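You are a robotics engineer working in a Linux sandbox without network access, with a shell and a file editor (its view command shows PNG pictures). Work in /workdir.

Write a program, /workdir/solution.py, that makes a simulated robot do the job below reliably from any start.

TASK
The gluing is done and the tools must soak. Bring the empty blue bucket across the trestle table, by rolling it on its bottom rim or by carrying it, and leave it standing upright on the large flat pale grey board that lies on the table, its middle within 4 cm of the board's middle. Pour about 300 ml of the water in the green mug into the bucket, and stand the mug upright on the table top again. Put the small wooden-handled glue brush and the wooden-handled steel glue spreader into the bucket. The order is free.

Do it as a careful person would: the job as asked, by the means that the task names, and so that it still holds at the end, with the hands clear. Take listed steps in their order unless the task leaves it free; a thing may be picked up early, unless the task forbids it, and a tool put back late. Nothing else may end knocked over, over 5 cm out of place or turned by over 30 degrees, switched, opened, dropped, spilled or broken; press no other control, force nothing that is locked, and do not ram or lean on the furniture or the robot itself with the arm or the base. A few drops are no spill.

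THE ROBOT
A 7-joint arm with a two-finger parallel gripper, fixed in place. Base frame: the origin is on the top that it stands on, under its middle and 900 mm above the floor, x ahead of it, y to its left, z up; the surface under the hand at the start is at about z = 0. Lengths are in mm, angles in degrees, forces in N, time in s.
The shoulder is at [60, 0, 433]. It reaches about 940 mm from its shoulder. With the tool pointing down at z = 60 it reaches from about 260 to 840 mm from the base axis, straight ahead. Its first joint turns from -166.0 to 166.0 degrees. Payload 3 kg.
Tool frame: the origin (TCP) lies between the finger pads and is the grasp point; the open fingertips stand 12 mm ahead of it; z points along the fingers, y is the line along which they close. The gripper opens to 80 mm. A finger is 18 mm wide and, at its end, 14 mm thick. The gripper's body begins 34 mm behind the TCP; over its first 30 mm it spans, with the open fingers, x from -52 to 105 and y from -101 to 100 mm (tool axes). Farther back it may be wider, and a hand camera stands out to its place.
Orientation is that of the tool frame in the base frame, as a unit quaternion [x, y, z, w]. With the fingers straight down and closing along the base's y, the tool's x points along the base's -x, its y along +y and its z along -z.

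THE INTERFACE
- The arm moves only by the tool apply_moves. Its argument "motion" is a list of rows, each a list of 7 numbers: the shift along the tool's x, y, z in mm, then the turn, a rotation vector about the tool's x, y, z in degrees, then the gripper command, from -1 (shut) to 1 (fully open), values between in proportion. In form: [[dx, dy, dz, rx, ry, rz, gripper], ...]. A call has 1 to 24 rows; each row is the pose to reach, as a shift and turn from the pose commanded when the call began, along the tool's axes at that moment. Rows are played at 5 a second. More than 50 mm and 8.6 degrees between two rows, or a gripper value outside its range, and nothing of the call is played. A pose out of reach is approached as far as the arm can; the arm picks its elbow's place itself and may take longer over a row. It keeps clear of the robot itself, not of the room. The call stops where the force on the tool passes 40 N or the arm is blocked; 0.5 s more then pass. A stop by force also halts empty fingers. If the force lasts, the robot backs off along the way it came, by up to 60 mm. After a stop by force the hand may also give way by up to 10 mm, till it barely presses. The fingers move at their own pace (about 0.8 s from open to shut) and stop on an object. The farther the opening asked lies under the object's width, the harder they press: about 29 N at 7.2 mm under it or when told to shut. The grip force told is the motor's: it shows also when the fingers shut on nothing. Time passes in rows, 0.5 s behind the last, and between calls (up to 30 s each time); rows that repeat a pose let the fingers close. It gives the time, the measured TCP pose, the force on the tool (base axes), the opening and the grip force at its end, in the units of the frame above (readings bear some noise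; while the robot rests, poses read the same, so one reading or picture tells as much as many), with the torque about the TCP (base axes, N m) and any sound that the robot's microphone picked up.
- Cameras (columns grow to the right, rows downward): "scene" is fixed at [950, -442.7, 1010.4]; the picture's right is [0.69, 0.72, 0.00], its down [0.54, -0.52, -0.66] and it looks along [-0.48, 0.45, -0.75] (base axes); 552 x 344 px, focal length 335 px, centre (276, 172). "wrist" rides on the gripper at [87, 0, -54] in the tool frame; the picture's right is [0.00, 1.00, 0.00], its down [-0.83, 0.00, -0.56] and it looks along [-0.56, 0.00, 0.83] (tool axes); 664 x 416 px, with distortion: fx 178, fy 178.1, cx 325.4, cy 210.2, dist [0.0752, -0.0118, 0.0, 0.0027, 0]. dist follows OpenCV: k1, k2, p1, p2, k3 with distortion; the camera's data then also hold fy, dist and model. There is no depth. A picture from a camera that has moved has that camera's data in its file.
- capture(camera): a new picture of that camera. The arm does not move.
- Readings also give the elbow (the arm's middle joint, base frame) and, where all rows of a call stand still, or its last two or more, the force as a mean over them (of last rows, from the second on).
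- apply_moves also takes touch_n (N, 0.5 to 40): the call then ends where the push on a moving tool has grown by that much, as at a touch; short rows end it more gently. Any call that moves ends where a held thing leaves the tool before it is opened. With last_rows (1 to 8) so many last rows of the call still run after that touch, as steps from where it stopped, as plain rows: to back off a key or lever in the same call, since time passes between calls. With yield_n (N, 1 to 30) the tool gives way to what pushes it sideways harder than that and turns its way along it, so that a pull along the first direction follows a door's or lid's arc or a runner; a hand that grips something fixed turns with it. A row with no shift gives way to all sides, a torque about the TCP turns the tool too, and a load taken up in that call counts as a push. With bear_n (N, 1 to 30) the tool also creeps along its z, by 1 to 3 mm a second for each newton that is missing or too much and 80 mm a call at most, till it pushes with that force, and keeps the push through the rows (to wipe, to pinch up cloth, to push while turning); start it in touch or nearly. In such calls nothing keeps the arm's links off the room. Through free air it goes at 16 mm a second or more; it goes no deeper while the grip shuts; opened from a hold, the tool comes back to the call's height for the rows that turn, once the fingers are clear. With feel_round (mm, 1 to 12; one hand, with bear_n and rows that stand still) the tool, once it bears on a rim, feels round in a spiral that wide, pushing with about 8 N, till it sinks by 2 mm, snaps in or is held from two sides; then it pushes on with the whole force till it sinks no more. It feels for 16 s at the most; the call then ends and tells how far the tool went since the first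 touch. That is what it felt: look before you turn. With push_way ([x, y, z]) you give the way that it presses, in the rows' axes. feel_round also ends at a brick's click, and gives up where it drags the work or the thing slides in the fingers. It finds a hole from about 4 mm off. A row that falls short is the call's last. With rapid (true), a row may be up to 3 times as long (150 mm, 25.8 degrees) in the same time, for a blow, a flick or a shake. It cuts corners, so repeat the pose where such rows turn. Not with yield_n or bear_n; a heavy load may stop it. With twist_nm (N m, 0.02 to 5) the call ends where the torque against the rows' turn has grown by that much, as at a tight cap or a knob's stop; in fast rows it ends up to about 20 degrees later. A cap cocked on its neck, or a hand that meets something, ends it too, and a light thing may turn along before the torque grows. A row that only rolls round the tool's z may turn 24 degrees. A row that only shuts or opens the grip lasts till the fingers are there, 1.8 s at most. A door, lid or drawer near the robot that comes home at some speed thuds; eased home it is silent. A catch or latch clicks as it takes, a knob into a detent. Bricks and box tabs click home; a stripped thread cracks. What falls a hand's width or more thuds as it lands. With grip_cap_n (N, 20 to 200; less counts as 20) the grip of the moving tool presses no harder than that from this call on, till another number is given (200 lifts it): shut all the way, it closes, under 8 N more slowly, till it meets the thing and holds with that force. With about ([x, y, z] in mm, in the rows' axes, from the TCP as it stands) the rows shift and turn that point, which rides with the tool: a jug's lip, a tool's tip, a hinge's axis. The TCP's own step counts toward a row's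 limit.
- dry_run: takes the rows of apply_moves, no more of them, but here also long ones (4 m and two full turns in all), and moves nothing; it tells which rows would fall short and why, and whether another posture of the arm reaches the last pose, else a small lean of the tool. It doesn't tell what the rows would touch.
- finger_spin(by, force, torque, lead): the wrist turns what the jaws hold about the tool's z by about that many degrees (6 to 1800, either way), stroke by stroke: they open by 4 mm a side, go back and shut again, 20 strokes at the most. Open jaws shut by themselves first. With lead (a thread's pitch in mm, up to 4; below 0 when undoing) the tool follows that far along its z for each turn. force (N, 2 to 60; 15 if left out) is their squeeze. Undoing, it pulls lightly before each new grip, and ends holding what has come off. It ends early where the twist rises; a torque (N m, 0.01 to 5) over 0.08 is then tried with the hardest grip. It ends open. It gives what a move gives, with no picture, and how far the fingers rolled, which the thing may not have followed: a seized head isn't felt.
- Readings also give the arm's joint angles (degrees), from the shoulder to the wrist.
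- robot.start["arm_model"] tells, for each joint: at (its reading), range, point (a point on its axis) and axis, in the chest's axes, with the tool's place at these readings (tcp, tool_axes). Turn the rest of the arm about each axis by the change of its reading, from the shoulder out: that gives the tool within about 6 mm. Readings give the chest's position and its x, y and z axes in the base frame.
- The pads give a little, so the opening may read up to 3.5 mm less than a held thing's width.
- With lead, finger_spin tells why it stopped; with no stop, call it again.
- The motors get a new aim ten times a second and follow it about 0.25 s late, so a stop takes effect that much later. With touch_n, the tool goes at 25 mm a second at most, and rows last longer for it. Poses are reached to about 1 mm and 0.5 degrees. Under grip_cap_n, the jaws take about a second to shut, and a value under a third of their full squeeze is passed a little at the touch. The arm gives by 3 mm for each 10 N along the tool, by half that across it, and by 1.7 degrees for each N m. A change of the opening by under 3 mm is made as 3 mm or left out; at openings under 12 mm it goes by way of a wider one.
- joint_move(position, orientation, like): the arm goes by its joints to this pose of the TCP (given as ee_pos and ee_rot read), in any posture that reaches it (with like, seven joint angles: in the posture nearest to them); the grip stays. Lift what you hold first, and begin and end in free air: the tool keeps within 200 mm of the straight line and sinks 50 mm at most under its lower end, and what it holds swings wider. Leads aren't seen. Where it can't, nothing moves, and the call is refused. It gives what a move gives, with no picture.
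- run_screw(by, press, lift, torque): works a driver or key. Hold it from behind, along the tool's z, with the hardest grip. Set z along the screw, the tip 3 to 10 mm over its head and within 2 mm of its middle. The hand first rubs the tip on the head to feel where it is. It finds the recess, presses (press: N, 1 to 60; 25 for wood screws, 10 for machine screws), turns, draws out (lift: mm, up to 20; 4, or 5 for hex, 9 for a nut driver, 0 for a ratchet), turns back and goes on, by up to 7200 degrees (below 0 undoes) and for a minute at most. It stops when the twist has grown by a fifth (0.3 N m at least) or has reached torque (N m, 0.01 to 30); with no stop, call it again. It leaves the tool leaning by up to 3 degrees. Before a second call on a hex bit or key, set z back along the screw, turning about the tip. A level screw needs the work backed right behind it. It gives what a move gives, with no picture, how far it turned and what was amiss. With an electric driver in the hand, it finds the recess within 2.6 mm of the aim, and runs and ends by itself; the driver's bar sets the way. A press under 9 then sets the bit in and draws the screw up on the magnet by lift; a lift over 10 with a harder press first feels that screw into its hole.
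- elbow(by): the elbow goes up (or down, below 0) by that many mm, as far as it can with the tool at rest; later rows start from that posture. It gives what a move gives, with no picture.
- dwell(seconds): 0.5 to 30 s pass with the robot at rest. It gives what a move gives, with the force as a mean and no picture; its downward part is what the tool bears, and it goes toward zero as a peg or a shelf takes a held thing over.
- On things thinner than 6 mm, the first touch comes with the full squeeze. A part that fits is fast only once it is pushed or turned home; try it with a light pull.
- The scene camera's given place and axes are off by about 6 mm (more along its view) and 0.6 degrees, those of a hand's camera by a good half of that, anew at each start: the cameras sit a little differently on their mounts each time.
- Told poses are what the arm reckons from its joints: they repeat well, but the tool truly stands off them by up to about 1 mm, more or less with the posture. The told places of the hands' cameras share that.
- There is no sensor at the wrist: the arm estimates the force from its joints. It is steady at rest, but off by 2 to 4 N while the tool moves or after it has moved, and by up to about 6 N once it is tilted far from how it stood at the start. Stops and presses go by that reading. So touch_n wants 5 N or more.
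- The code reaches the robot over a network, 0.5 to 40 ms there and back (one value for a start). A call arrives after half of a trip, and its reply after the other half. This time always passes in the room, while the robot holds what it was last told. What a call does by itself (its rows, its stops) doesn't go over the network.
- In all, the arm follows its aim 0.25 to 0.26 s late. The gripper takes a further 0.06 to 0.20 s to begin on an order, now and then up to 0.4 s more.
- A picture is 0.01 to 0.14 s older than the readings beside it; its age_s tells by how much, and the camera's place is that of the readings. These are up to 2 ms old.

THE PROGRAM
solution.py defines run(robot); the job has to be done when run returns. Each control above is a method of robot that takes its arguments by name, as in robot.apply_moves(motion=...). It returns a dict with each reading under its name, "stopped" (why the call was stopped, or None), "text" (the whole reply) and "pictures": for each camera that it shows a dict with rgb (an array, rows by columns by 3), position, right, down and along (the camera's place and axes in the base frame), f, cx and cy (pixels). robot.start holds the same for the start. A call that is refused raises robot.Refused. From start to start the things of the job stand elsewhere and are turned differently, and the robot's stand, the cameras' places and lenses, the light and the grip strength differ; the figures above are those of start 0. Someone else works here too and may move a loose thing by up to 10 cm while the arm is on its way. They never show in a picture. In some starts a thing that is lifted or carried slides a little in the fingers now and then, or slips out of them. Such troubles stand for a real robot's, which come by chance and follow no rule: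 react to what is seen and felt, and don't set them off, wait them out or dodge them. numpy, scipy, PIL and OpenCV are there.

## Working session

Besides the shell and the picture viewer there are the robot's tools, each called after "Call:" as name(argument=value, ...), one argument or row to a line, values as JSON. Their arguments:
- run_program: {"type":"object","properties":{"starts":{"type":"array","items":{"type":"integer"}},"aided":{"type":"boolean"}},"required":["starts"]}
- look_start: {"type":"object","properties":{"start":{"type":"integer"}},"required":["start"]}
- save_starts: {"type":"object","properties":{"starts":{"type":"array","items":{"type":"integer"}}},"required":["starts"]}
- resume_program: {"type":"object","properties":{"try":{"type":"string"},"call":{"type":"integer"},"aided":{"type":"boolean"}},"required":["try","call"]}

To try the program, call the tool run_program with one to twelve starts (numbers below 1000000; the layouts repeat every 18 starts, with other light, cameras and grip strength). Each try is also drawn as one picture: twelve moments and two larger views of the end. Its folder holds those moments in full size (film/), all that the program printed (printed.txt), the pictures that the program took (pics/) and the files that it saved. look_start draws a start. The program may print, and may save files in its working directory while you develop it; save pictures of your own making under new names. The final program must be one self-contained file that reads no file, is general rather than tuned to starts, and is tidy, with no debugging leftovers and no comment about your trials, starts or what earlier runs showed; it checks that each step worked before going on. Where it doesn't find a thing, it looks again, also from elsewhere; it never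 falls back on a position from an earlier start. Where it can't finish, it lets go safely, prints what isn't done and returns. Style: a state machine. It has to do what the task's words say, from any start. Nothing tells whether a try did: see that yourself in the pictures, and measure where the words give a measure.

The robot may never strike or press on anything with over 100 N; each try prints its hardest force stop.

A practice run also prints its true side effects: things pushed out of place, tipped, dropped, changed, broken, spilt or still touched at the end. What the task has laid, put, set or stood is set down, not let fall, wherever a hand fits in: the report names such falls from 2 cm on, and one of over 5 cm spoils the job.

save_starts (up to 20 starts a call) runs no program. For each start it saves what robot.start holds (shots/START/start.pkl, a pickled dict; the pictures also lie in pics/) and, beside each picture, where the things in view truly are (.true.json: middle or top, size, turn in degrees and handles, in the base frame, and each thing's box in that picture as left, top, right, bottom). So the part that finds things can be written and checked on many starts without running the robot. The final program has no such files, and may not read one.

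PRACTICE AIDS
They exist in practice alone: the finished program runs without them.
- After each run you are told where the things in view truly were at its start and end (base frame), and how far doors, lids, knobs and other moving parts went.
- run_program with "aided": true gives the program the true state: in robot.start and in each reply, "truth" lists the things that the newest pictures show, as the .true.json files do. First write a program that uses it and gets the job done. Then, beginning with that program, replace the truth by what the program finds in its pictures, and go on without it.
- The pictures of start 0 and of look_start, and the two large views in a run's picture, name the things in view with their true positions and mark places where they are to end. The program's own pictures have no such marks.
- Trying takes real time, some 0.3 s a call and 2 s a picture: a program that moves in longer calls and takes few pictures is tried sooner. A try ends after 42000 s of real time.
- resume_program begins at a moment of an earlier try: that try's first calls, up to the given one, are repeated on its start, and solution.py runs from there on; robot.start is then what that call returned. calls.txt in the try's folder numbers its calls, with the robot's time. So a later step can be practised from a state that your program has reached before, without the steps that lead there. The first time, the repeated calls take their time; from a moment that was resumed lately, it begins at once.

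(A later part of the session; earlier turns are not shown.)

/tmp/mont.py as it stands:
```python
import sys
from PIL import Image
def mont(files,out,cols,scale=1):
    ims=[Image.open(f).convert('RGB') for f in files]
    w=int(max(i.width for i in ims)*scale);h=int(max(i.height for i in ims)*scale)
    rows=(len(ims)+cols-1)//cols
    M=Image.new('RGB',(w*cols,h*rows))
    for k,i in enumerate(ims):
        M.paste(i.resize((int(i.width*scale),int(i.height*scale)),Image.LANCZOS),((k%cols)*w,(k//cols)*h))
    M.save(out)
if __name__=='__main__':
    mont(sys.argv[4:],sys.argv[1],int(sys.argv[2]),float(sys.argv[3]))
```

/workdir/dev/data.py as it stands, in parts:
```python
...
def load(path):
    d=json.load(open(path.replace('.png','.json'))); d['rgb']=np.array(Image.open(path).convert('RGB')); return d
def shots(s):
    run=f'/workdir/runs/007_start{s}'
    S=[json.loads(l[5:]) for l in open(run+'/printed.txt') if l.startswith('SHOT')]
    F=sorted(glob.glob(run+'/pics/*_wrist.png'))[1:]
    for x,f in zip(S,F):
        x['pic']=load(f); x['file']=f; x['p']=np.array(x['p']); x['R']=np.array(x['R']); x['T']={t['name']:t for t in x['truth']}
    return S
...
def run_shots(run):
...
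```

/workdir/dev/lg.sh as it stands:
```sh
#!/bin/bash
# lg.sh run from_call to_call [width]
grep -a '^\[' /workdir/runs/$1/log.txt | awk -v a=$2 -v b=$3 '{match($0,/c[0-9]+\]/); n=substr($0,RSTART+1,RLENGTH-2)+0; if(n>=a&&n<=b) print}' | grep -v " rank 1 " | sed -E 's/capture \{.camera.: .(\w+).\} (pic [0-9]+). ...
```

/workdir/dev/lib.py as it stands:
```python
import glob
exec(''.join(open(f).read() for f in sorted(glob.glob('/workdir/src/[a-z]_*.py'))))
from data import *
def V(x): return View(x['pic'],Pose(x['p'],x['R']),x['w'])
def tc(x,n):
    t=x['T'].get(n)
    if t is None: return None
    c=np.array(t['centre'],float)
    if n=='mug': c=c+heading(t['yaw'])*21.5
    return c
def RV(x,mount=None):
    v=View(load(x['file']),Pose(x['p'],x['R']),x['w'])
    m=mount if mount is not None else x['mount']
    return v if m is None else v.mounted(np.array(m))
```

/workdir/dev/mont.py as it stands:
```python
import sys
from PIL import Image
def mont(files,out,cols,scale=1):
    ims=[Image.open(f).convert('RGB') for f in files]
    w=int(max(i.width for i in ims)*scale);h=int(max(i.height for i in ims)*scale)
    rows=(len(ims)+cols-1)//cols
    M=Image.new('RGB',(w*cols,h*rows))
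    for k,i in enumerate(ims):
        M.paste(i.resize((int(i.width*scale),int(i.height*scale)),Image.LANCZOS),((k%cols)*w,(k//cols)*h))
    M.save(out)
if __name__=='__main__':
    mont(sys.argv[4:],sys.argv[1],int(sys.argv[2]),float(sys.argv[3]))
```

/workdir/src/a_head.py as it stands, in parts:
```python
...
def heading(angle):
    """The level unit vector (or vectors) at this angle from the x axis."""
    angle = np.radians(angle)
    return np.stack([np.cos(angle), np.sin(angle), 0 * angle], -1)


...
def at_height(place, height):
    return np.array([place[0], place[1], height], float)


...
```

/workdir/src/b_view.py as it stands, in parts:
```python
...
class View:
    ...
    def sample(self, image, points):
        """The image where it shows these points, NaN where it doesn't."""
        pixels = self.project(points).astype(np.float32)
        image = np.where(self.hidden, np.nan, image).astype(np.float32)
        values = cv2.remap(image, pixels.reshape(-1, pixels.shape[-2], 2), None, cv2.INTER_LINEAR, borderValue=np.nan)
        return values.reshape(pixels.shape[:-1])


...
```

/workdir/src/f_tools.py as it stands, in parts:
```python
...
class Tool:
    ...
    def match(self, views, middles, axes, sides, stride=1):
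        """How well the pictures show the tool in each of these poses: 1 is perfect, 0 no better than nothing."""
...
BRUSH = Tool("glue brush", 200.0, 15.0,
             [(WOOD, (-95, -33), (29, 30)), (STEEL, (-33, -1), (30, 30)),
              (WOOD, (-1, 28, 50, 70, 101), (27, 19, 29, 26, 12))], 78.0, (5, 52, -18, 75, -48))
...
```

```bash
cd /workdir && ls runs | tail -15; grep -ah "REFUSED" runs/011_*/log.txt | cut -c1-330 | sort | uniq -c | sort -rn | head -5; cat dev/t21.py; cat dev/data.py; cat dev/pics.py
```

```text
010_start17
010_start2
010_start3
011_start1
011_start10
011_start11
011_start12
011_start13
011_start15
011_start4
011_start5
011_start6
011_start7
011_start8
011_start9
      1 [1099.0 c567]   REFUSED joint_move it found no way there; nothing moved
      1 [1097.5 c565]   REFUSED joint_move it found no way there; nothing moved
      1 [1095.2 c563]   REFUSED joint_move it found no way there; nothing moved
      1 [1032.3 c530]   REFUSED joint_move it found no way there; nothing moved
      1 [1030.5 c528]   REFUSED joint_move it found no way there; nothing moved
from lib import *
for run in ('010_start2','010_start0','010_start3','010_start16','010_start17'):
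    S=run_shots(run); out=[]
    for k,x in S.items():
        if x['state']!='soak_tool': continue
        for tool in (BRUSH,SPREADER):
            t=x['T'].get(tool.name)
            if t is None or t['centre'][2]<300: continue
            f,tip,sl=tool_in_hand(RV(x),tool,54); out.append(f"{'*' if t['tilt']>60 else ''}{tool.name[5]} {f:.2f} {tip[0]:.0f},{tip[2]:.0f} {sl:.0f}")
    print(run,' | '.join(out))
import json, glob, numpy as np
from PIL import Image
np.set_printoptions(suppress=True,precision=2,linewidth=200)
def load(path):
    d=json.load(open(path.replace('.png','.json'))); d['rgb']=np.array(Image.open(path).convert('RGB')); return d
def shots(s):
    run=f'/workdir/runs/007_start{s}'
    S=[json.loads(l[5:]) for l in open(run+'/printed.txt') if l.startswith('SHOT')]
    F=sorted(glob.glob(run+'/pics/*_wrist.png'))[1:]
    for x,f in zip(S,F):
        x['pic']=load(f); x['file']=f; x['p']=np.array(x['p']); x['R']=np.array(x['R']); x['T']={t['name']:t for t in x['truth']}
    return S
def scene(s): return load(f'/workdir/runs/007_start{s}/pics/000_scene.png')
def run_shots(run):
    run=f'/workdir/runs/{run}'
    S=json.load(open(run+'/shots.json')); F=sorted(glob.glob(run+'/pics/*_wrist.png'),key=lambda f:int(f.split('/')[-1].split('_')[0]))[1:]
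    out={}
    for x,f in zip(S,F):
        x['file']=f; x['p']=np.array(x['place']); x['R']=np.array(x['axes']); x['w']=x['width']
        x['T']={t['name']:t for t in x['truth'] or []}; out[x['pic']]=x
    return out
import sys; sys.path.insert(0,'/tmp')
from data import *
from mont import mont
S=run_shots(sys.argv[1]); mont([S[int(k)]['file'] for k in sys.argv[4:]],'/tmp/m.png',int(sys.argv[2]),float(sys.argv[3]))
```

```bash
cd /workdir && for s in 1 4 7 8 10 11 15 12; do echo "== $s"; grep -a "SETBACK" runs/011_start$s/log.txt | cut -c1-130 | sed -E 's/the arm finds no way.*/NOWAY/' ; done | head -120
```

```text
== 1
[ 226.6 c104] SETBACK grip_tool the glue brush no longer lies where it was
[ 274.6 c131] SETBACK ferry_tool stopped in row 10: the held thing left the tool; the commanded pose is now the measured one
[ 312.6 c154] SETBACK grip_tool stopped in row 5: the held thing left the tool; the commanded pose is now the measured one
[ 360.9 c183] SETBACK soak_tool NOWAY
[ 427.4 c219] SETBACK soak_tool NOWAY
[ 483.8 c249] SETBACK grip_tool stopped in row 8: the held thing left the tool; the commanded pose is now the measured one
[ 530.9 c278] SETBACK soak_tool NOWAY
[ 596.8 c314] SETBACK soak_tool NOWAY
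[ 663.0 c350] SETBACK soak_tool NOWAY
[ 725.4 c386] SETBACK soak_tool NOWAY
[ 783.0 c416] SETBACK grip_tool stopped in row 5: the held thing left the tool; the commanded pose is now the measured one
[ 822.1 c439] SETBACK grip_tool stopped in row 8: the held thing left the tool; the commanded pose is now the measured one
== 4
[ 297.4 c141] SETBACK grip_tool stopped in row 6: the held thing left the tool; the commanded pose is now the measured one
[ 342.6 c170] SETBACK soak_tool NOWAY
[ 405.8 c206] SETBACK soak_tool NOWAY
[ 467.5 c242] SETBACK soak_tool NOWAY
[ 530.2 c278] SETBACK soak_tool NOWAY
[ 580.4 c306] SETBACK grip_tool something is in the hand's way
[ 620.0 c331] SETBACK ferry_tool stopped in row 4: the held thing left the tool; the commanded pose is now the measured one
[ 659.7 c355] SETBACK soak_tool stopped in row 6: the held thing left the tool; the commanded pose is now the measured one
[ 688.4 c373] SETBACK grip_tool the glue brush no longer lies where it was
[ 789.2 c432] SETBACK soak_tool NOWAY
[ 850.6 c468] SETBACK soak_tool NOWAY
[ 914.2 c504] SETBACK soak_tool NOWAY
== 7
[ 145.0 c70] SETBACK pour the mug has slid in the fingers
[ 244.6 c111] SETBACK pour the mug has slid in the fingers
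[ 455.8 c200] SETBACK soak_tool NOWAY
[ 575.3 c266] SETBACK soak_tool NOWAY
[ 638.3 c304] SETBACK grip_tool the glue spreader no longer lies where it was
[ 685.3 c333] SETBACK soak_tool NOWAY
[ 753.8 c370] SETBACK soak_tool NOWAY
[ 831.8 c419] SETBACK soak_tool NOWAY
[ 899.9 c456] SETBACK soak_tool NOWAY
[ 965.4 c493] SETBACK soak_tool NOWAY
[1032.3 c530] SETBACK soak_tool NOWAY
[1099.0 c567] SETBACK soak_tool NOWAY
== 8
[ 248.4 c117] SETBACK soak_tool NOWAY
[ 314.0 c153] SETBACK soak_tool NOWAY
[ 378.1 c189] SETBACK soak_tool NOWAY
[ 442.6 c225] SETBACK soak_tool NOWAY
[ 509.2 c262] SETBACK soak_tool NOWAY
[ 574.4 c299] SETBACK soak_tool NOWAY
[ 641.1 c336] SETBACK soak_tool NOWAY
[ 706.2 c372] SETBACK soak_tool NOWAY
[ 772.7 c408] SETBACK soak_tool NOWAY
[ 838.6 c444] SETBACK soak_tool NOWAY
[ 964.7 c511] SETBACK soak_tool NOWAY
[1030.4 c548] SETBACK soak_tool NOWAY
== 10
[ 229.8 c106] SETBACK grip_tool the glue brush no longer lies where it was
[ 336.0 c165] SETBACK soak_tool NOWAY
[ 400.3 c201] SETBACK soak_tool NOWAY
[ 465.0 c237] SETBACK soak_tool NOWAY
[ 529.6 c273] SETBACK soak_tool NOWAY
[ 594.5 c309] SETBACK soak_tool NOWAY
[ 657.5 c345] SETBACK soak_tool NOWAY
[ 723.6 c381] SETBACK soak_tool NOWAY
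[ 789.0 c417] SETBACK soak_tool NOWAY
[ 853.1 c453] SETBACK soak_tool NOWAY
[ 917.7 c489] SETBACK soak_tool NOWAY
[ 982.4 c525] SETBACK soak_tool NOWAY
== 11
[  49.6 c26] SETBACK carry_bucket stopped in row 8: the held thing left the tool; the commanded pose is now the measured one
[ 181.4 c93] SETBACK pour the mug has slid in the fingers
[ 435.5 c210] SETBACK soak_tool NOWAY
[ 483.9 c235] SETBACK grip_tool the glue brush no longer lies where it was
[ 532.3 c264] SETBACK soak_tool NOWAY
[ 595.4 c300] SETBACK soak_tool NOWAY
[ 661.2 c336] SETBACK soak_tool NOWAY
[ 716.4 c366] SETBACK grip_tool stopped in row 8: the held thing left the tool; the commanded pose is now the measured one
[ 756.9 c389] SETBACK grip_tool stopped in row 11: the held thing left the tool; the commanded pose is now the measured one
[ 796.0 c412] SETBACK grip_tool stopped in row 5: the held thing left the tool; the commanded pose is now the measured one
[ 898.1 c471] SETBACK soak_tool NOWAY
[ 963.6 c507] SETBACK soak_tool NOWAY
== 15
[  52.2 c27] SETBACK carry_bucket stopped in row 4: the held thing left the tool; the commanded pose is now the measured one
[ 187.5 c94] SETBACK pour the mug has slid in the fingers
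[ 445.6 c204] SETBACK grip_tool stopped in row 9: the held thing left the tool; the commanded pose is now the measured one
[ 475.8 c220] SETBACK grip_tool the glue brush no longer lies where it was
[ 505.7 c236] SETBACK grip_tool the glue brush no longer lies where it was
[ 536.1 c252] SETBACK grip_tool the glue brush no longer lies where it was
[ 566.4 c268] SETBACK grip_tool the glue brush no longer lies where it was
[ 597.8 c284] SETBACK grip_tool the glue brush no longer lies where it was
[ 628.5 c300] SETBACK grip_tool the glue brush no longer lies where it was
[ 659.4 c316] SETBACK grip_tool the glue brush no longer lies where it was
[ 689.5 c332] SETBACK grip_tool the glue brush no longer lies where it was
[ 720.0 c348] SETBACK grip_tool the glue brush no longer lies where it was
== 12
[ 234.5 c106] SETBACK grip_tool the glue brush no longer lies where it was
[ 266.0 c124] SETBACK grip_tool the glue brush no longer lies where it was
[ 297.6 c142] SETBACK grip_tool the glue brush no longer lies where it was
[ 397.6 c193] SETBACK grip_tool the glue brush no longer lies where it was
[ 427.1 c211] SETBACK grip_tool the glue brush no longer lies where it was
[ 456.6 c229] SETBACK grip_tool the glue brush no longer lies where it was
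[ 486.4 c247] SETBACK grip_tool the glue brush no longer lies where it was
```

```bash
cd /workdir && dev/lg.sh 011_start12 96 107 170; cat > dev/t30.py <<'E'
from lib import *
import sys
from PIL import Image
run=sys.argv[1]; S=run_shots(run); rows=[]
for k in sys.argv[2:]:
    x=S[int(k)]; v=RV(x)
    rgb=np.array(Image.open(x['file']).convert('RGB'))
    w=np.clip((np.nan_to_num(v.tool_warmth)+0.07)/0.4*255,0,255).astype(np.uint8); w=np.dstack([w]*3); w[v.hidden]=(0,0,90)
    rows.append(np.hstack([rgb,w]))
Image.fromarray(np.vstack(rows)).save('/tmp/m.png')
E
python3 - <<'E'
import json
S=json.load(open('/workdir/runs/011_start12/shots.json'))
print([(x['pic'],round(x['place'][2])) for x in S if x['state']=='grip_tool'])
E
```

```text
[ 215.0 c96] jm -> [ 400.9 -401.4 542.6] w 79.9 F [ 0.9 -0.9 1.7] q [-36 5 -13 93 0 98 -5] 
[ 215.0 c97] wrist pic 30
[ 215.0 c97] find_round bucket => [ -2.2 395.2 0. ] (0.2s)
[ 215.0 c97] find_round mug => [304. 93. 0.] (0.2s)
[ 215.0 c97] handle_bearing => -16.00 (0.0s)
[ 215.0 c98] scene pic 31
[ 215.0 c98] find_round jar => [ 705. -252.5 0. ] (0.2s)
[ 215.0 c98] STATE inspect_bucket
[ 220.3 c99] jm -> [ -2.7 394.9 427.2] w 79.9 F [0.9 0.5 0.7] q [ 88 -26 10 145 5 60 -16] 
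[ 220.3 c100] wrist pic 32
[ 220.3 c100] find_round bucket => [ 22.3 427.3 0. ] (0.1s)
[ 220.3 c100] wood_in_bucket => 0 (0.0s)
[ 220.3 c100] STATE locate_tools
[ 220.3 c100] find_tools => {glue spreader: ([545.9 236.4 0. ], 283.00), glue brush: ([804.4 66.6 0. ], 309.52)} (3.4s)
[ 220.3 c100] STATE grip_tool
[ 220.3 c100] rank 240 -> 149 (5, 0, 8, 0) q [ 7. 4. 0. 104. -7. 67. 60.] (0.2s)
[ 220.3 c100] rank 688 -> 349 ([440. -60. 0.], 0) q [ -5. 7. -1. 98. -4. 111. -6.] (0.4s)
[ 220.3 c100] rank 200 -> 40 ([ 470. -120. 0.], 60) q [-28. -26. -4. 135. 6. 71. -94.] (0.2s)
[ 227.9 c101] jm -> [658.4 50.7 499.4] w 79.9 F [1.1 0.5 0.5] q [ 6 4 1 104 -8 68 60] 
[ 229.4 c102] mv 3 -> [658.3 51. 499.5] w 45.9 F [1.3 1.1 0.5] q [ 6 4 1 104 -7 68 60] 
[ 232.5 c103] mv 13 -> [808.7 63.3 146.2] w 45.9 F [1.1 1.5 1.1] q [ 7 56 -1 76 -8 44 62] 
[ 232.5 c104] wrist pic 33
[ 232.5 c104] find_tools => {glue brush: ([806.8 66.9 0. ], 309.28)} (0.6s)
[ 234.5 c105] mv 4 -> [809.8 63.5 55.4] w 45.9 F [1.4 1. 0.2] q [ 7 68 -2 68 -8 39 63] 
[ 234.5 c106] wrist pic 34
[ 234.5 c106] find_tools => (0.5s)
[ 234.5 c106] SETBACK grip_tool the glue brush no longer lies where it was
[ 234.5 c106] STATE recover
[ 236.2 c107] mv 3 -> [809.4 63.2 55.3] w 45.9 F [1.5 0.9 0.1] q [ 7 68 -2 69 -8 39 63] 
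[(33, 146), (34, 55), (40, 146), (41, 56), (47, 145), (48, 56), (54, 147), (55, 58), (56, 18), (64, 145), (65, 56), (71, 146), (72, 55), (78, 145), (79, 56), (85, 145), (86, 56), (92, 145), (93, 55), (94, 15), (101, 146), (102, 57), (103, 17)]
```

```bash
cd /workdir/dev && python3 t30.py 011_start12 33 34 55
```

```text
(no output)
```

View /tmp/m.png

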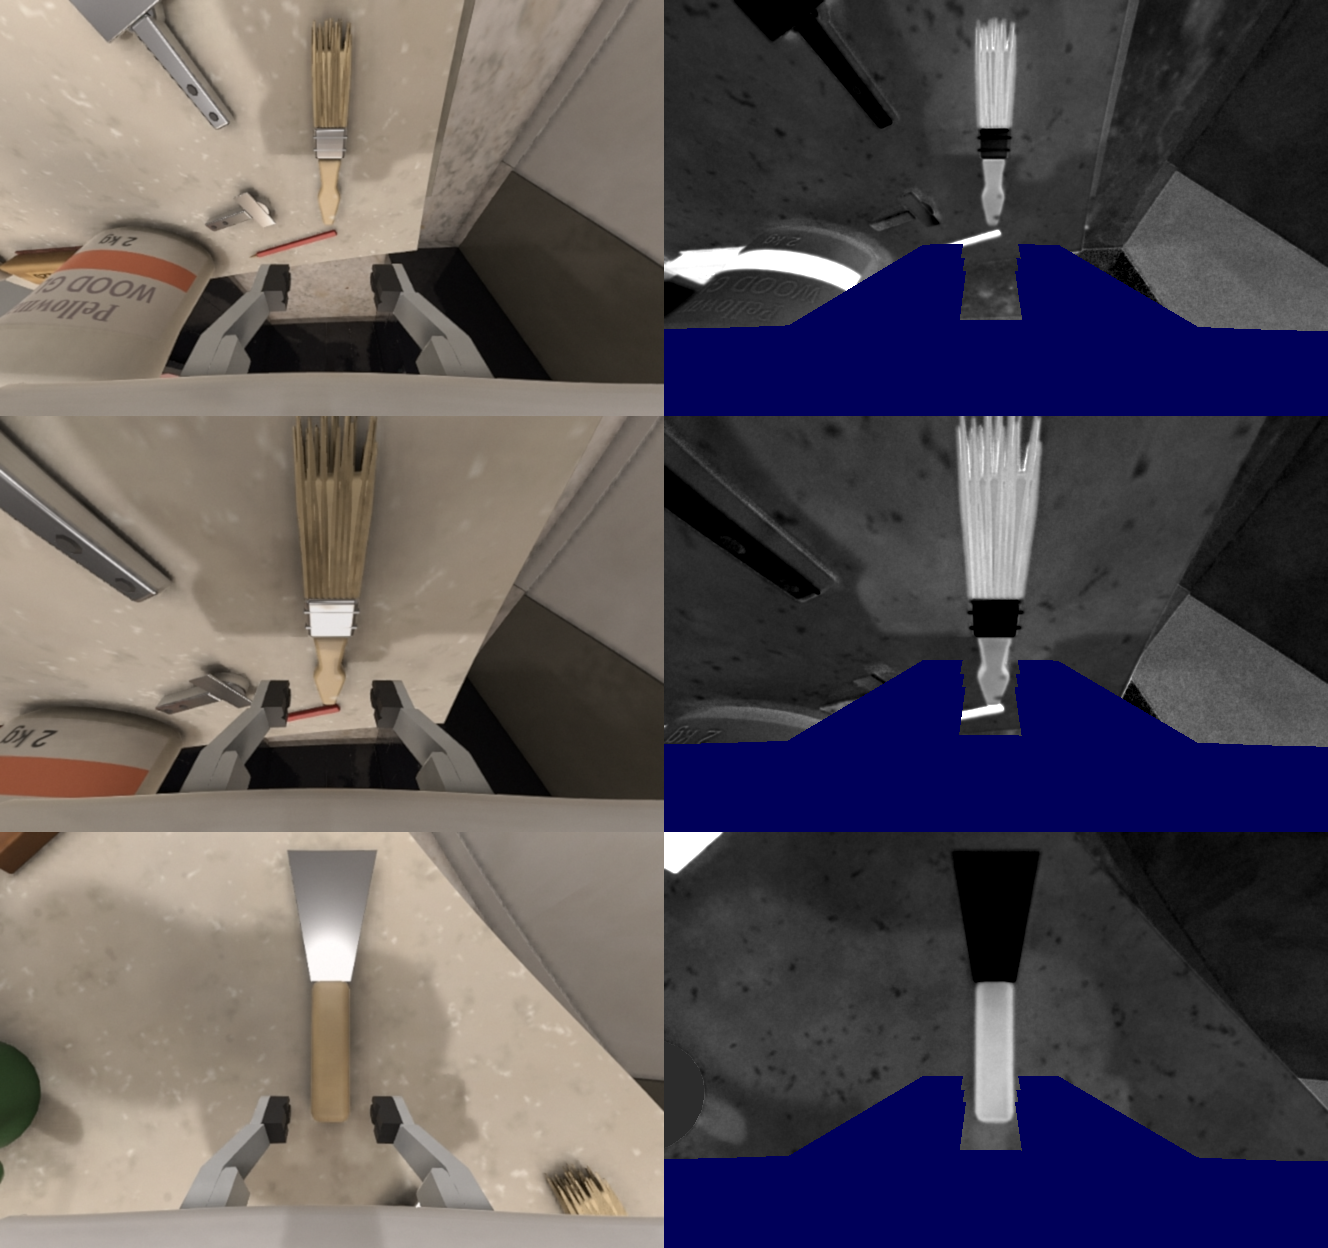

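```bash
cd /workdir/dev && cat > t31.py <<'E'
from lib import *
S=run_shots('011_start12')
for k in (33,34):
    x=S[k]; v=RV(x); t=x['T']['glue brush']
    mid=np.array([806.8,66.9,9.75]); yaw=309.3
    f=lambda: BRUSH.match([v],mid[None],heading(np.array([yaw])),heading(np.array([yaw+90])))[0]
    pts=mid+BRUSH.along[:,None]*heading(yaw)+BRUSH.across[:,None]*heading(yaw+90)
    w=v.sample(v.tool_warmth,pts[None])[0]
    print(k,'fit',f(),'max warm',np.nanmax(w),'wood pct',np.nanpercentile(w[BRUSH.warmth>0.2],[5,50,95,99]), 'n>0.45',(w>0.45).sum())
    base=v.tool_warmth.copy()
    for cap in (0.33,0.28):
        v.tool_warmth=np.minimum(base,cap); print('  cap',cap,f())
    v.tool_warmth=np.where(base>0.42,np.nan,base); print('  nan',f())
    red=ndimage.binary_dilation(base>0.45,iterations=2)
    v.tool_warmth=np.where(red,np.nan,base); print('  nan dil',f())
E
python3 t31.py; cat t18.py; ls /workdir/dev; ls /workdir/shots | wc -l
```

```text
33 fit 0.8458977991594013 max warm 0.30241457 wood pct [0.15 0.19 0.25 0.26] n>0.45 0
  cap 0.33 0.8473719257641088
  cap 0.28 0.8497725793362064
  nan 0.8458977991594013
  nan dil 0.8622531528118352
34 fit 0.32027815730368736 max warm 0.5611803 wood pct [0.12 0.18 0.24 0.26] n>0.45 7
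  cap 0.33 0.5059201233321858
  cap 0.28 0.5500733523850672
  nan 0.6592929911167079
  nan dil 0.6970605286461873
from lib import *
import sys,pickle
def standout(tool,views,l):
    st=np.linspace(-tool.length/2+12,-tool.length/2+62,8)[:,None]
    half=(35 if tool is SPREADER else 15)
    ax,sd=heading(l.yaw),heading(l.yaw+90)
    def band(v,offs):
        p=np.array([l.middle+UP*4+st*ax+o*sd for o in offs]); x=v.sample(v.light,p)
        return np.nanmedian(x) if np.isfinite(x).mean()>0.5 else np.nan
    out=[]
    for v in views:
        i=band(v,np.linspace(-half*.5,half*.5,5)); a=band(v,half+np.array([6,10,14])); b=band(v,-half-np.array([6,10,14]))
        out.append(np.nan if np.isnan(i+a+b) else max(min(i-a,i-b),min(a-i,b-i)))
    return np.array(out)
sets=[]
for run in sorted(glob.glob('/workdir/runs/0[01][890]_start*')):
    run=run.split('/')[-1]
    try: S=run_shots(run)
    except Exception: continue
    ks=[k for k in S if S[k]['state']=='survey']
    trios=[(k,k+1,k+2) for k in ks if k-1 not in ks and k+2 in ks]
    if run=='010_start1': trios=trios[:2]
    for t in trios[:5]: sets.append((run,t,[S[k] for k in t]))
for s in range(18,27):
    S=shots(s); sets.append((f's{s}',(0,1,2),S[:3]))
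res=[]
for run,t,xs in sets:
    vs=[RV(x) if 'mount' in x else V(x) for x in xs]
    T={}
    for x in xs: T.update(x['T'])
    grid = Grid(*WORK_AREA, 8)
    layers = np.array([view.sample(view.tool_warmth, grid.at(10)) for view in vs])
    wooden = ((layers > 0.55 * WOOD) & (layers < 1.6 * WOOD)).sum(0) > 0.4 * np.maximum(np.isfinite(layers).sum(0), 1)
    handles = grid.points[ndimage.binary_opening(wooden, np.ones((2, 2))) & in_reach(grid.points)][:2500]
    for tool in (BRUSH,SPREADER):
        tr=T.get(tool.name); seen=[]
        for f,_,l in tool_guesses(vs,tool,handles):
            if f<0.3 or any(span(l.middle-m)<10 for m in seen): continue
            seen.append(l.middle)
            ok=tr is not None and span(l.middle-np.array(tr['centre']))<20 and abs(wrap(l.yaw-tr['yaw']))<12
            res.append((run,t,tool.name,ok,f,standout(tool,vs,l)))
pickle.dump(res,open('/tmp/res18.pkl','wb'))
base.py
common.py
data.py
e1.py
e2.py
e3.py
e4.py
e5.py
e6.py
e7.py
kin.py
lg.sh
lib.py
load.py
mont.py
pics.py
t1.py
t10.py
t11.py
t12.py
t13.py
t14.py
t15.py
t16.py
t17.py
t18.py
t19.py
t2.py
t20.py
t21.py
t22.py
t3.py
t30.py
t31.py
t4.py
t5.py
t6.py
t7.py
t8.py
t9.py
tail.py
view.py
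18
```

```bash
cd /workdir/dev && python3 - <<'E'
import json
S=json.load(open('/workdir/runs/011_start15/shots.json'))
for x in S:
    if x['state'] in('grip_tool','survey') and 420<x['t']<520:
        t=[t for t in x['truth'] if t['name']=='glue brush']
        print(x['pic'],x['state'],round(x['place'][2]),t and {k:t[0][k] for k in t[0] if k not in('name','box')})
E
```

```text
62 grip_tool 146 {'centre': [531.0, 148.0, 8.0], 'size': [200.0, 30.0, 15.0], 'yaw': 160.0, 'tilt': 0, 'foot_top_z': [0.0, 15.0]}
63 grip_tool 57 {'centre': [531.0, 148.0, 8.0], 'size': [200.0, 30.0, 15.0], 'yaw': 160.0, 'tilt': 0, 'foot_top_z': [0.0, 15.0]}
64 grip_tool 17 {'centre': [531.0, 147.0, 8.0], 'size': [200.0, 30.0, 15.0], 'yaw': 160.0, 'tilt': 0, 'foot_top_z': [0.0, 15.0]}
65 survey 543 {'centre': [505.0, 138.0, 15.0], 'size': [200.0, 30.0, 15.0], 'yaw': 149.0, 'tilt': 90, 'foot_top_z': [0.0, 30.0]}
66 survey 543 {'centre': [505.0, 138.0, 15.0], 'size': [200.0, 30.0, 15.0], 'yaw': 149.0, 'tilt': 90, 'foot_top_z': [0.0, 30.0]}
67 survey 543 {'centre': [505.0, 138.0, 15.0], 'size': [200.0, 30.0, 15.0], 'yaw': 149.0, 'tilt': 90, 'foot_top_z': [0.0, 30.0]}
70 grip_tool 147 {'centre': [505.0, 138.0, 15.0], 'size': [200.0, 30.0, 15.0], 'yaw': 149.0, 'tilt': 90, 'foot_top_z': [0.0, 30.0]}
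71 survey 543 {'centre': [505.0, 138.0, 15.0], 'size': [200.0, 30.0, 15.0], 'yaw': 149.0, 'tilt': 90, 'foot_top_z': [0.0, 30.0]}
72 survey 543 {'centre': [505.0, 138.0, 15.0], 'size': [200.0, 30.0, 15.0], 'yaw': 149.0, 'tilt': 90, 'foot_top_z': [0.0, 30.0]}
73 survey 543 {'centre': [505.0, 138.0, 15.0], 'size': [200.0, 30.0, 15.0], 'yaw': 149.0, 'tilt': 90, 'foot_top_z': [0.0, 30.0]}
76 grip_tool 146 {'centre': [505.0, 138.0, 15.0], 'size': [200.0, 30.0, 15.0], 'yaw': 149.0, 'tilt': 90, 'foot_top_z': [0.0, 30.0]}
77 survey 543 {'centre': [505.0, 138.0, 15.0], 'size': [200.0, 30.0, 15.0], 'yaw': 149.0, 'tilt': 90, 'foot_top_z': [0.0, 30.0]}
78 survey 543 {'centre': [505.0, 138.0, 15.0], 'size': [200.0, 30.0, 15.0], 'yaw': 149.0, 'tilt': 90, 'foot_top_z': [0.0, 30.0]}
79 survey 543 {'centre': [505.0, 138.0, 15.0], 'size': [200.0, 30.0, 15.0], 'yaw': 149.0, 'tilt': 90, 'foot_top_z': [0.0, 30.0]}
```

```bash
cd /workdir/dev && cat > t32.py <<'E'
from lib import *
from PIL import Image
S=run_shots('011_start15'); rows=[]
for k,h in ((62,12),(70,15),(70,22),(70,28),(66,20)):
    x=S[k]; v=RV(x); t=x['T']['glue brush']
    a,c=np.meshgrid(np.arange(-120,120,0.25),np.arange(-25,25,0.25))
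    pts=at_height(t['centre'],h)+a[...,None]*heading(t['yaw'])+c[...,None]*heading(t['yaw']+90)
    rgb=np.array(Image.open(x['file']).convert('RGB')).astype(np.float32)
    im=np.dstack([np.nan_to_num(v.sample(rgb[...,i],pts)) for i in range(3)]).astype(np.uint8)
    im[:6,::40]=(255,0,0); im[::20,:6]=(255,0,0); im[-2:]=0
    rows.append(im)
Image.fromarray(np.vstack(rows)).save('/tmp/m.png')
E
python3 t32.py
```

```text
(no output)
```

View /tmp/m.png

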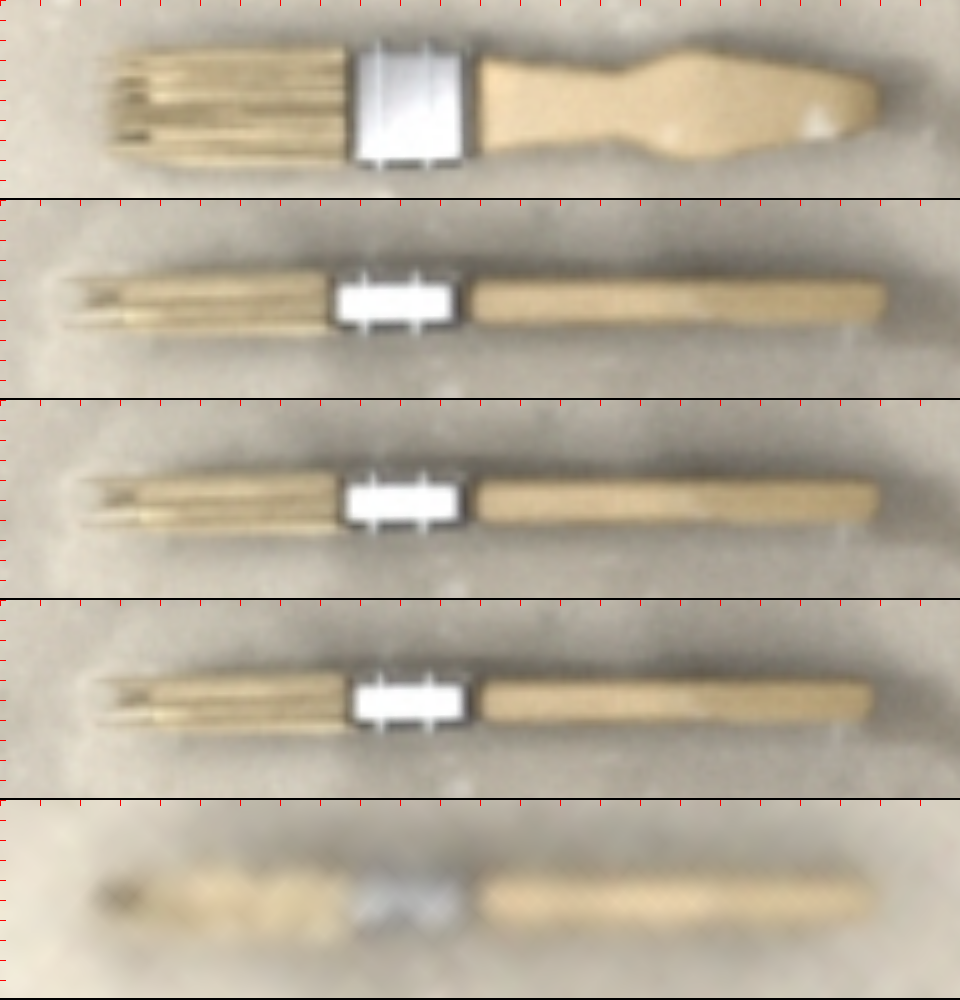

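```bash
cd /workdir && dev/lg.sh 011_start11 80 101 190 | grep -v "find_\|rank"; ls runs/011_start11; grep -a -i "spil\|wet" runs/011_start11/*.txt | head -5 | cut -c1-300; echo; dev/lg.sh 011_start15 86 101 190 | grep -v "find_\|rank"
```

```text
[ 150.3 c80] mv 8 -> [466.8 186.2 400.8] w 80.1 F [-0.8 0.7 0.6] q [ 30 1 -4 120 -2 86 -4] 
[ 152.2 c81] jm -> [434.7 200.2 422.1] w 80.1 F [-0.4 -0.3 1.1] q [ 25 -19 4 140 -2 62 44] 
[ 153.9 c82] mv 3 -> [434.7 200.3 421.9] w 36.0 F [-0.5 -0.5 1.2] q [ 25 -19 4 140 -2 62 44] 
[ 157.3 c83] mv 14 -> [434.7 200.1 156.2] w 36.0 F [-1.5 -0.3 0.9] q [ 24 16 3 149 -11 18 53] 
[ 157.3 c84] wrist pic 31
[ 157.3 c84] outline_fit mug => (0.96, [422.3 153.2 0. ]) (0.1s)
[ 160.6 c85] mv 13 {'touch_n': 8} -> [434.3 199.7 93.8] w 36.0 F [-0.7 0.5 1.4] q [ 27 27 -1 146 -14 10 56] 
[ 162.6 c86] mv 5 -> [434. 199.9 93.8] w 3.5 F [-1.4 -0.2 1.3] q [ 28 27 -1 146 -14 9 56] 
[ 162.6 c87] wrist pic 32
[ 162.6 c87] STATE pour
[ 165.8 c88] mv 13 -> [434.6 199.9 155.7] w 3.5 F [-0.2 0.9 -4. ] q [ 24 16 3 149 -11 18 52] 
[ 165.8 c89] wrist pic 33
[ 165.8 c89] likeness mug true [441.0, 158.0, 122.0] yaw -178.0 tilt 0 => 0.97 (0.0s)
[ 171.3 c90] mv 24 -> [392.2 255.2 422.4] w 2.8 F [-0.7 -0.1 -3.9] q [ 29 -21 9 141 1 62 41] 
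[ 176.8 c91] mv 24 -> [173.1 406.7 421.1] w 2.8 F [-1.2 -0.3 -4.5] q [ 49 -22 25 141 7 61 28] 
[ 181.4 c92] mv 20 -> [-38.3 415. 422.1] w 2.8 F [-0.2 0.2 -3.5] q [ 67 -24 35 140 12 62 15] 
[ 181.4 c93] wrist pic 34
[ 181.4 c93] likeness mug true [6.0, 425.0, 368.0] yaw -86.0 tilt 1 => 0.55 (0.0s)
[ 181.4 c93] SETBACK pour the mug has slid in the fingers
[ 181.4 c93] STATE recover
[ 187.0 c94] mv 24 -> [214. 391.3 422.4] w 2.8 F [-0.1 0.9 -4. ] q [ 46 -22 23 141 6 61 30] 
[ 192.4 c95] mv 24 -> [427.1 209.7 422.2] w 2.8 F [-0.8 -0.3 -2.7] q [ 25 -20 6 140 -1 62 44] 
[ 193.1 c96] mv 1 -> [434. 200.3 422.4] w 2.8 F [-1.1 1.1 -4. ] q [ 24 -20 5 140 -1 62 44] 
[ 197.2 c97] mv 18 -> [433.8 200. 158.3] w 2.8 F [-1.5 0. -2.1] q [ 23 15 4 149 -11 19 53] 
[ 201.3 c98] mv 24 {'touch_n': 9} -> [434.9 200. 114.8] w 2.8 F [-1.3 -0.5 -0.8] q [ 25 23 2 147 -14 13 55] TOUCH row 17
[ 202.4 c99] mv 11 {'touch_n': 9} -> [434.9 200.2 114.7] w 2.8 F [-1.4 0.6 -0.5] q [ 25 23 2 147 -14 13 55] TOUCH row 3
[ 204.0 c100] mv 3 -> [433.6 199.8 114.7] w 36.0 F [1.1 0.3 1.8] q [ 25 23 1 147 -14 12 56] 
[ 205.5 c101] mv 5 -> [433.8 199.3 184.7] w 36.0 F [0.5 0.7 1. ] q [ 22 10 5 150 -9 22 51] 
calls.txt
film
film.png
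log.txt
pics
printed.txt
shots.json
solution.py

[ 167.8 c86] mv 13 {'touch_n': 8} -> [416.4 257.7 94.7] w 36.0 F [-0.2 -1.1 1.5] q [ 37 28 -3 144 -18 7 7] 
[ 169.7 c87] mv 5 -> [416.4 257.7 94.7] w 4.2 F [ 0.2 -1.2 1.9] q [ 36 28 -2 144 -18 7 7] 
[ 169.7 c88] wrist pic 32
[ 169.7 c88] STATE pour
[ 172.9 c89] mv 13 -> [415.2 258.3 155.5] w 4.2 F [-0.8 -0.3 -4.5] q [ 34 17 1 148 -15 15 4] 
[ 172.9 c90] wrist pic 33
[ 172.9 c90] likeness mug true [436.0, 210.0, 121.0] yaw 55.0 tilt 0 => 0.95 (0.0s)
[ 178.3 c91] mv 24 -> [350.7 311.6 421.5] w 4.2 F [ 0.3 -1. -4.2] q [ 38 -21 10 142 0 58 -6] 
[ 183.6 c92] mv 24 -> [ 30.1 390.1 421. ] w 3.1 F [ 0.6 -1.5 -3.8] q [ 66 -30 28 147 12 61 -8] 
[ 187.5 c93] mv 9 -> [-90.2 348.8 421.7] w 2.9 F [-0.1 -0.7 -3.3] q [145 -33 -28 148 -21 64 21] 
[ 187.5 c94] wrist pic 34
[ 187.5 c94] likeness mug true [-36.0, 349.0, 386.0] yaw 125.0 tilt 1 => 0.88 (0.0s)
[ 187.5 c94] SETBACK pour the mug has slid in the fingers
[ 187.5 c94] STATE recover
[ 192.8 c95] mv 24 -> [204. 385. 421.1] w 2.9 F [-1.4 0. -2.4] q [118 -32 -43 143 -27 65 20] 
[ 197.3 c96] mv 20 -> [416.6 259. 421. ] w 2.9 F [-0.5 -0.9 -3.4] q [100 -35 -57 138 -35 67 19] 
[ 201.5 c97] mv 18 -> [415.3 257.6 158.5] w 2.9 F [ 0.2 -0.2 -2.2] q [ 151 -34 -123 142 -65 35 38] 
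[ 206.7 c98] mv 24 {'touch_n': 9} -> [415.7 258.8 96.4] w 2.9 F [-0.8 -0.7 -1.8] q [ 149 -53 -124 137 -86 44 49] TOUCH row 24
[ 208.2 c99] mv 3 -> [415.8 258.8 96.4] w 35.9 F [-0.3 -0.9 1.3] q [ 149 -53 -124 137 -86 44 49] 
[ 209.7 c100] mv 5 -> [415.5 258. 166. ] w 35.9 F [-0.5 -0.5 0.1] q [ 140 -46 -112 142 -75 47 42] 
[ 210.8 c101] mv 3 -> [415.3 258.5 166.2] w 35.9 F [-0.4 -0.5 0.2] q [ 140 -46 -112 142 -75 47 42] 
```

```bash
cd /workdir && sed -n '86,104p' runs/011_start11/calls.txt | cut -c1-150; grep -a "water_in_mug\|END" runs/011_start11/log.txt | cut -c1-200; cat > solution.py <<'E'
def run(robot):
    robot.dwell(seconds=1)
    robot.capture(camera="scene")
E
```

```text
86 162.6 s apply_moves
87 162.6 s capture
88 165.8 s apply_moves
89 165.8 s capture
90 171.3 s apply_moves
91 176.8 s apply_moves
92 181.4 s apply_moves
93 181.5 s capture
94 187.0 s apply_moves
95 192.4 s apply_moves
96 193.1 s apply_moves
97 197.2 s apply_moves
98 201.3 s apply_moves
99 202.4 s apply_moves
100 204.0 s apply_moves
101 205.5 s apply_moves
102 206.7 s apply_moves
103 208.8 s apply_moves
104 210.3 s apply_moves
[ 147.6 c79]   water_in_mug  => 405.91 (0.0s)
[ 232.7 c118]   water_in_mug  => 393.79 (0.0s)
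[ 330.7 c152]   water_in_mug  => 118.42 (0.0s)
[ 986.0 c516] END [ 47.  398.6   8. ] ([ 53.8 400.    8. ], 140) water 405.9133518754953 118.42169142703334 {'survey': 16, 'inspect_bucket': 16, 'inspect_board': 3, 'locate_tools': 16, 'grip_bucket': 
```

Call:
resume_program(
  try="011_start11",
  call=92,
  aided=true,
)

```text
start 11: the program ran to its end; ended at 183 s after 2 calls; force stops 0; side effects: spilled 10 ml or g; mug is still touched; something was spilt; picture: runs/012_start11/film.png
truly, at the start (base frame, mm): washing bucket middle [378.0, -192.0, 125.0], turned -45.0 degrees; board offcut middle [61.0, 399.0, 4.0], turned 142.0 degrees; mug middle [443.0, 157.0, 60.0], turned -175.0 degrees; trestle table top [359.0, 58.0, 0.0], turned -127.0 degrees; glue brush middle [868.0, 81.0, 8.0], turned 137.0 degrees; glue spreader middle [598.0, 244.0, 9.0], turned -31.0 degrees; glue jar lid middle [743.0, -288.0, 197.0], turned -145.0 degrees
truly, at the end (base frame, mm): washing bucket middle [47.0, 400.0, 133.0], turned 63.0 degrees; board offcut middle [61.0, 399.0, 4.0], turned 142.0 degrees; mug middle [6.0, 425.0, 368.0], turned -86.0 degrees; trestle table top [359.0, 58.0, 0.0], turned -127.0 degrees; glue brush middle [868.0, 81.0, 8.0], turned 137.0 degrees; glue spreader middle [598.0, 244.0, 9.0], turned -31.0 degrees; washing bucket handle middle [136.0, 354.0, 101.0], turned to 131.6 degrees (shut -132.0, open 132.0)
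truly, parts that move: washing bucket handle turns from -132 (shut) to 132 (open) degrees: 131.6 at the start, 131.6 to 131.6 on the way, 131.6 at the end
```

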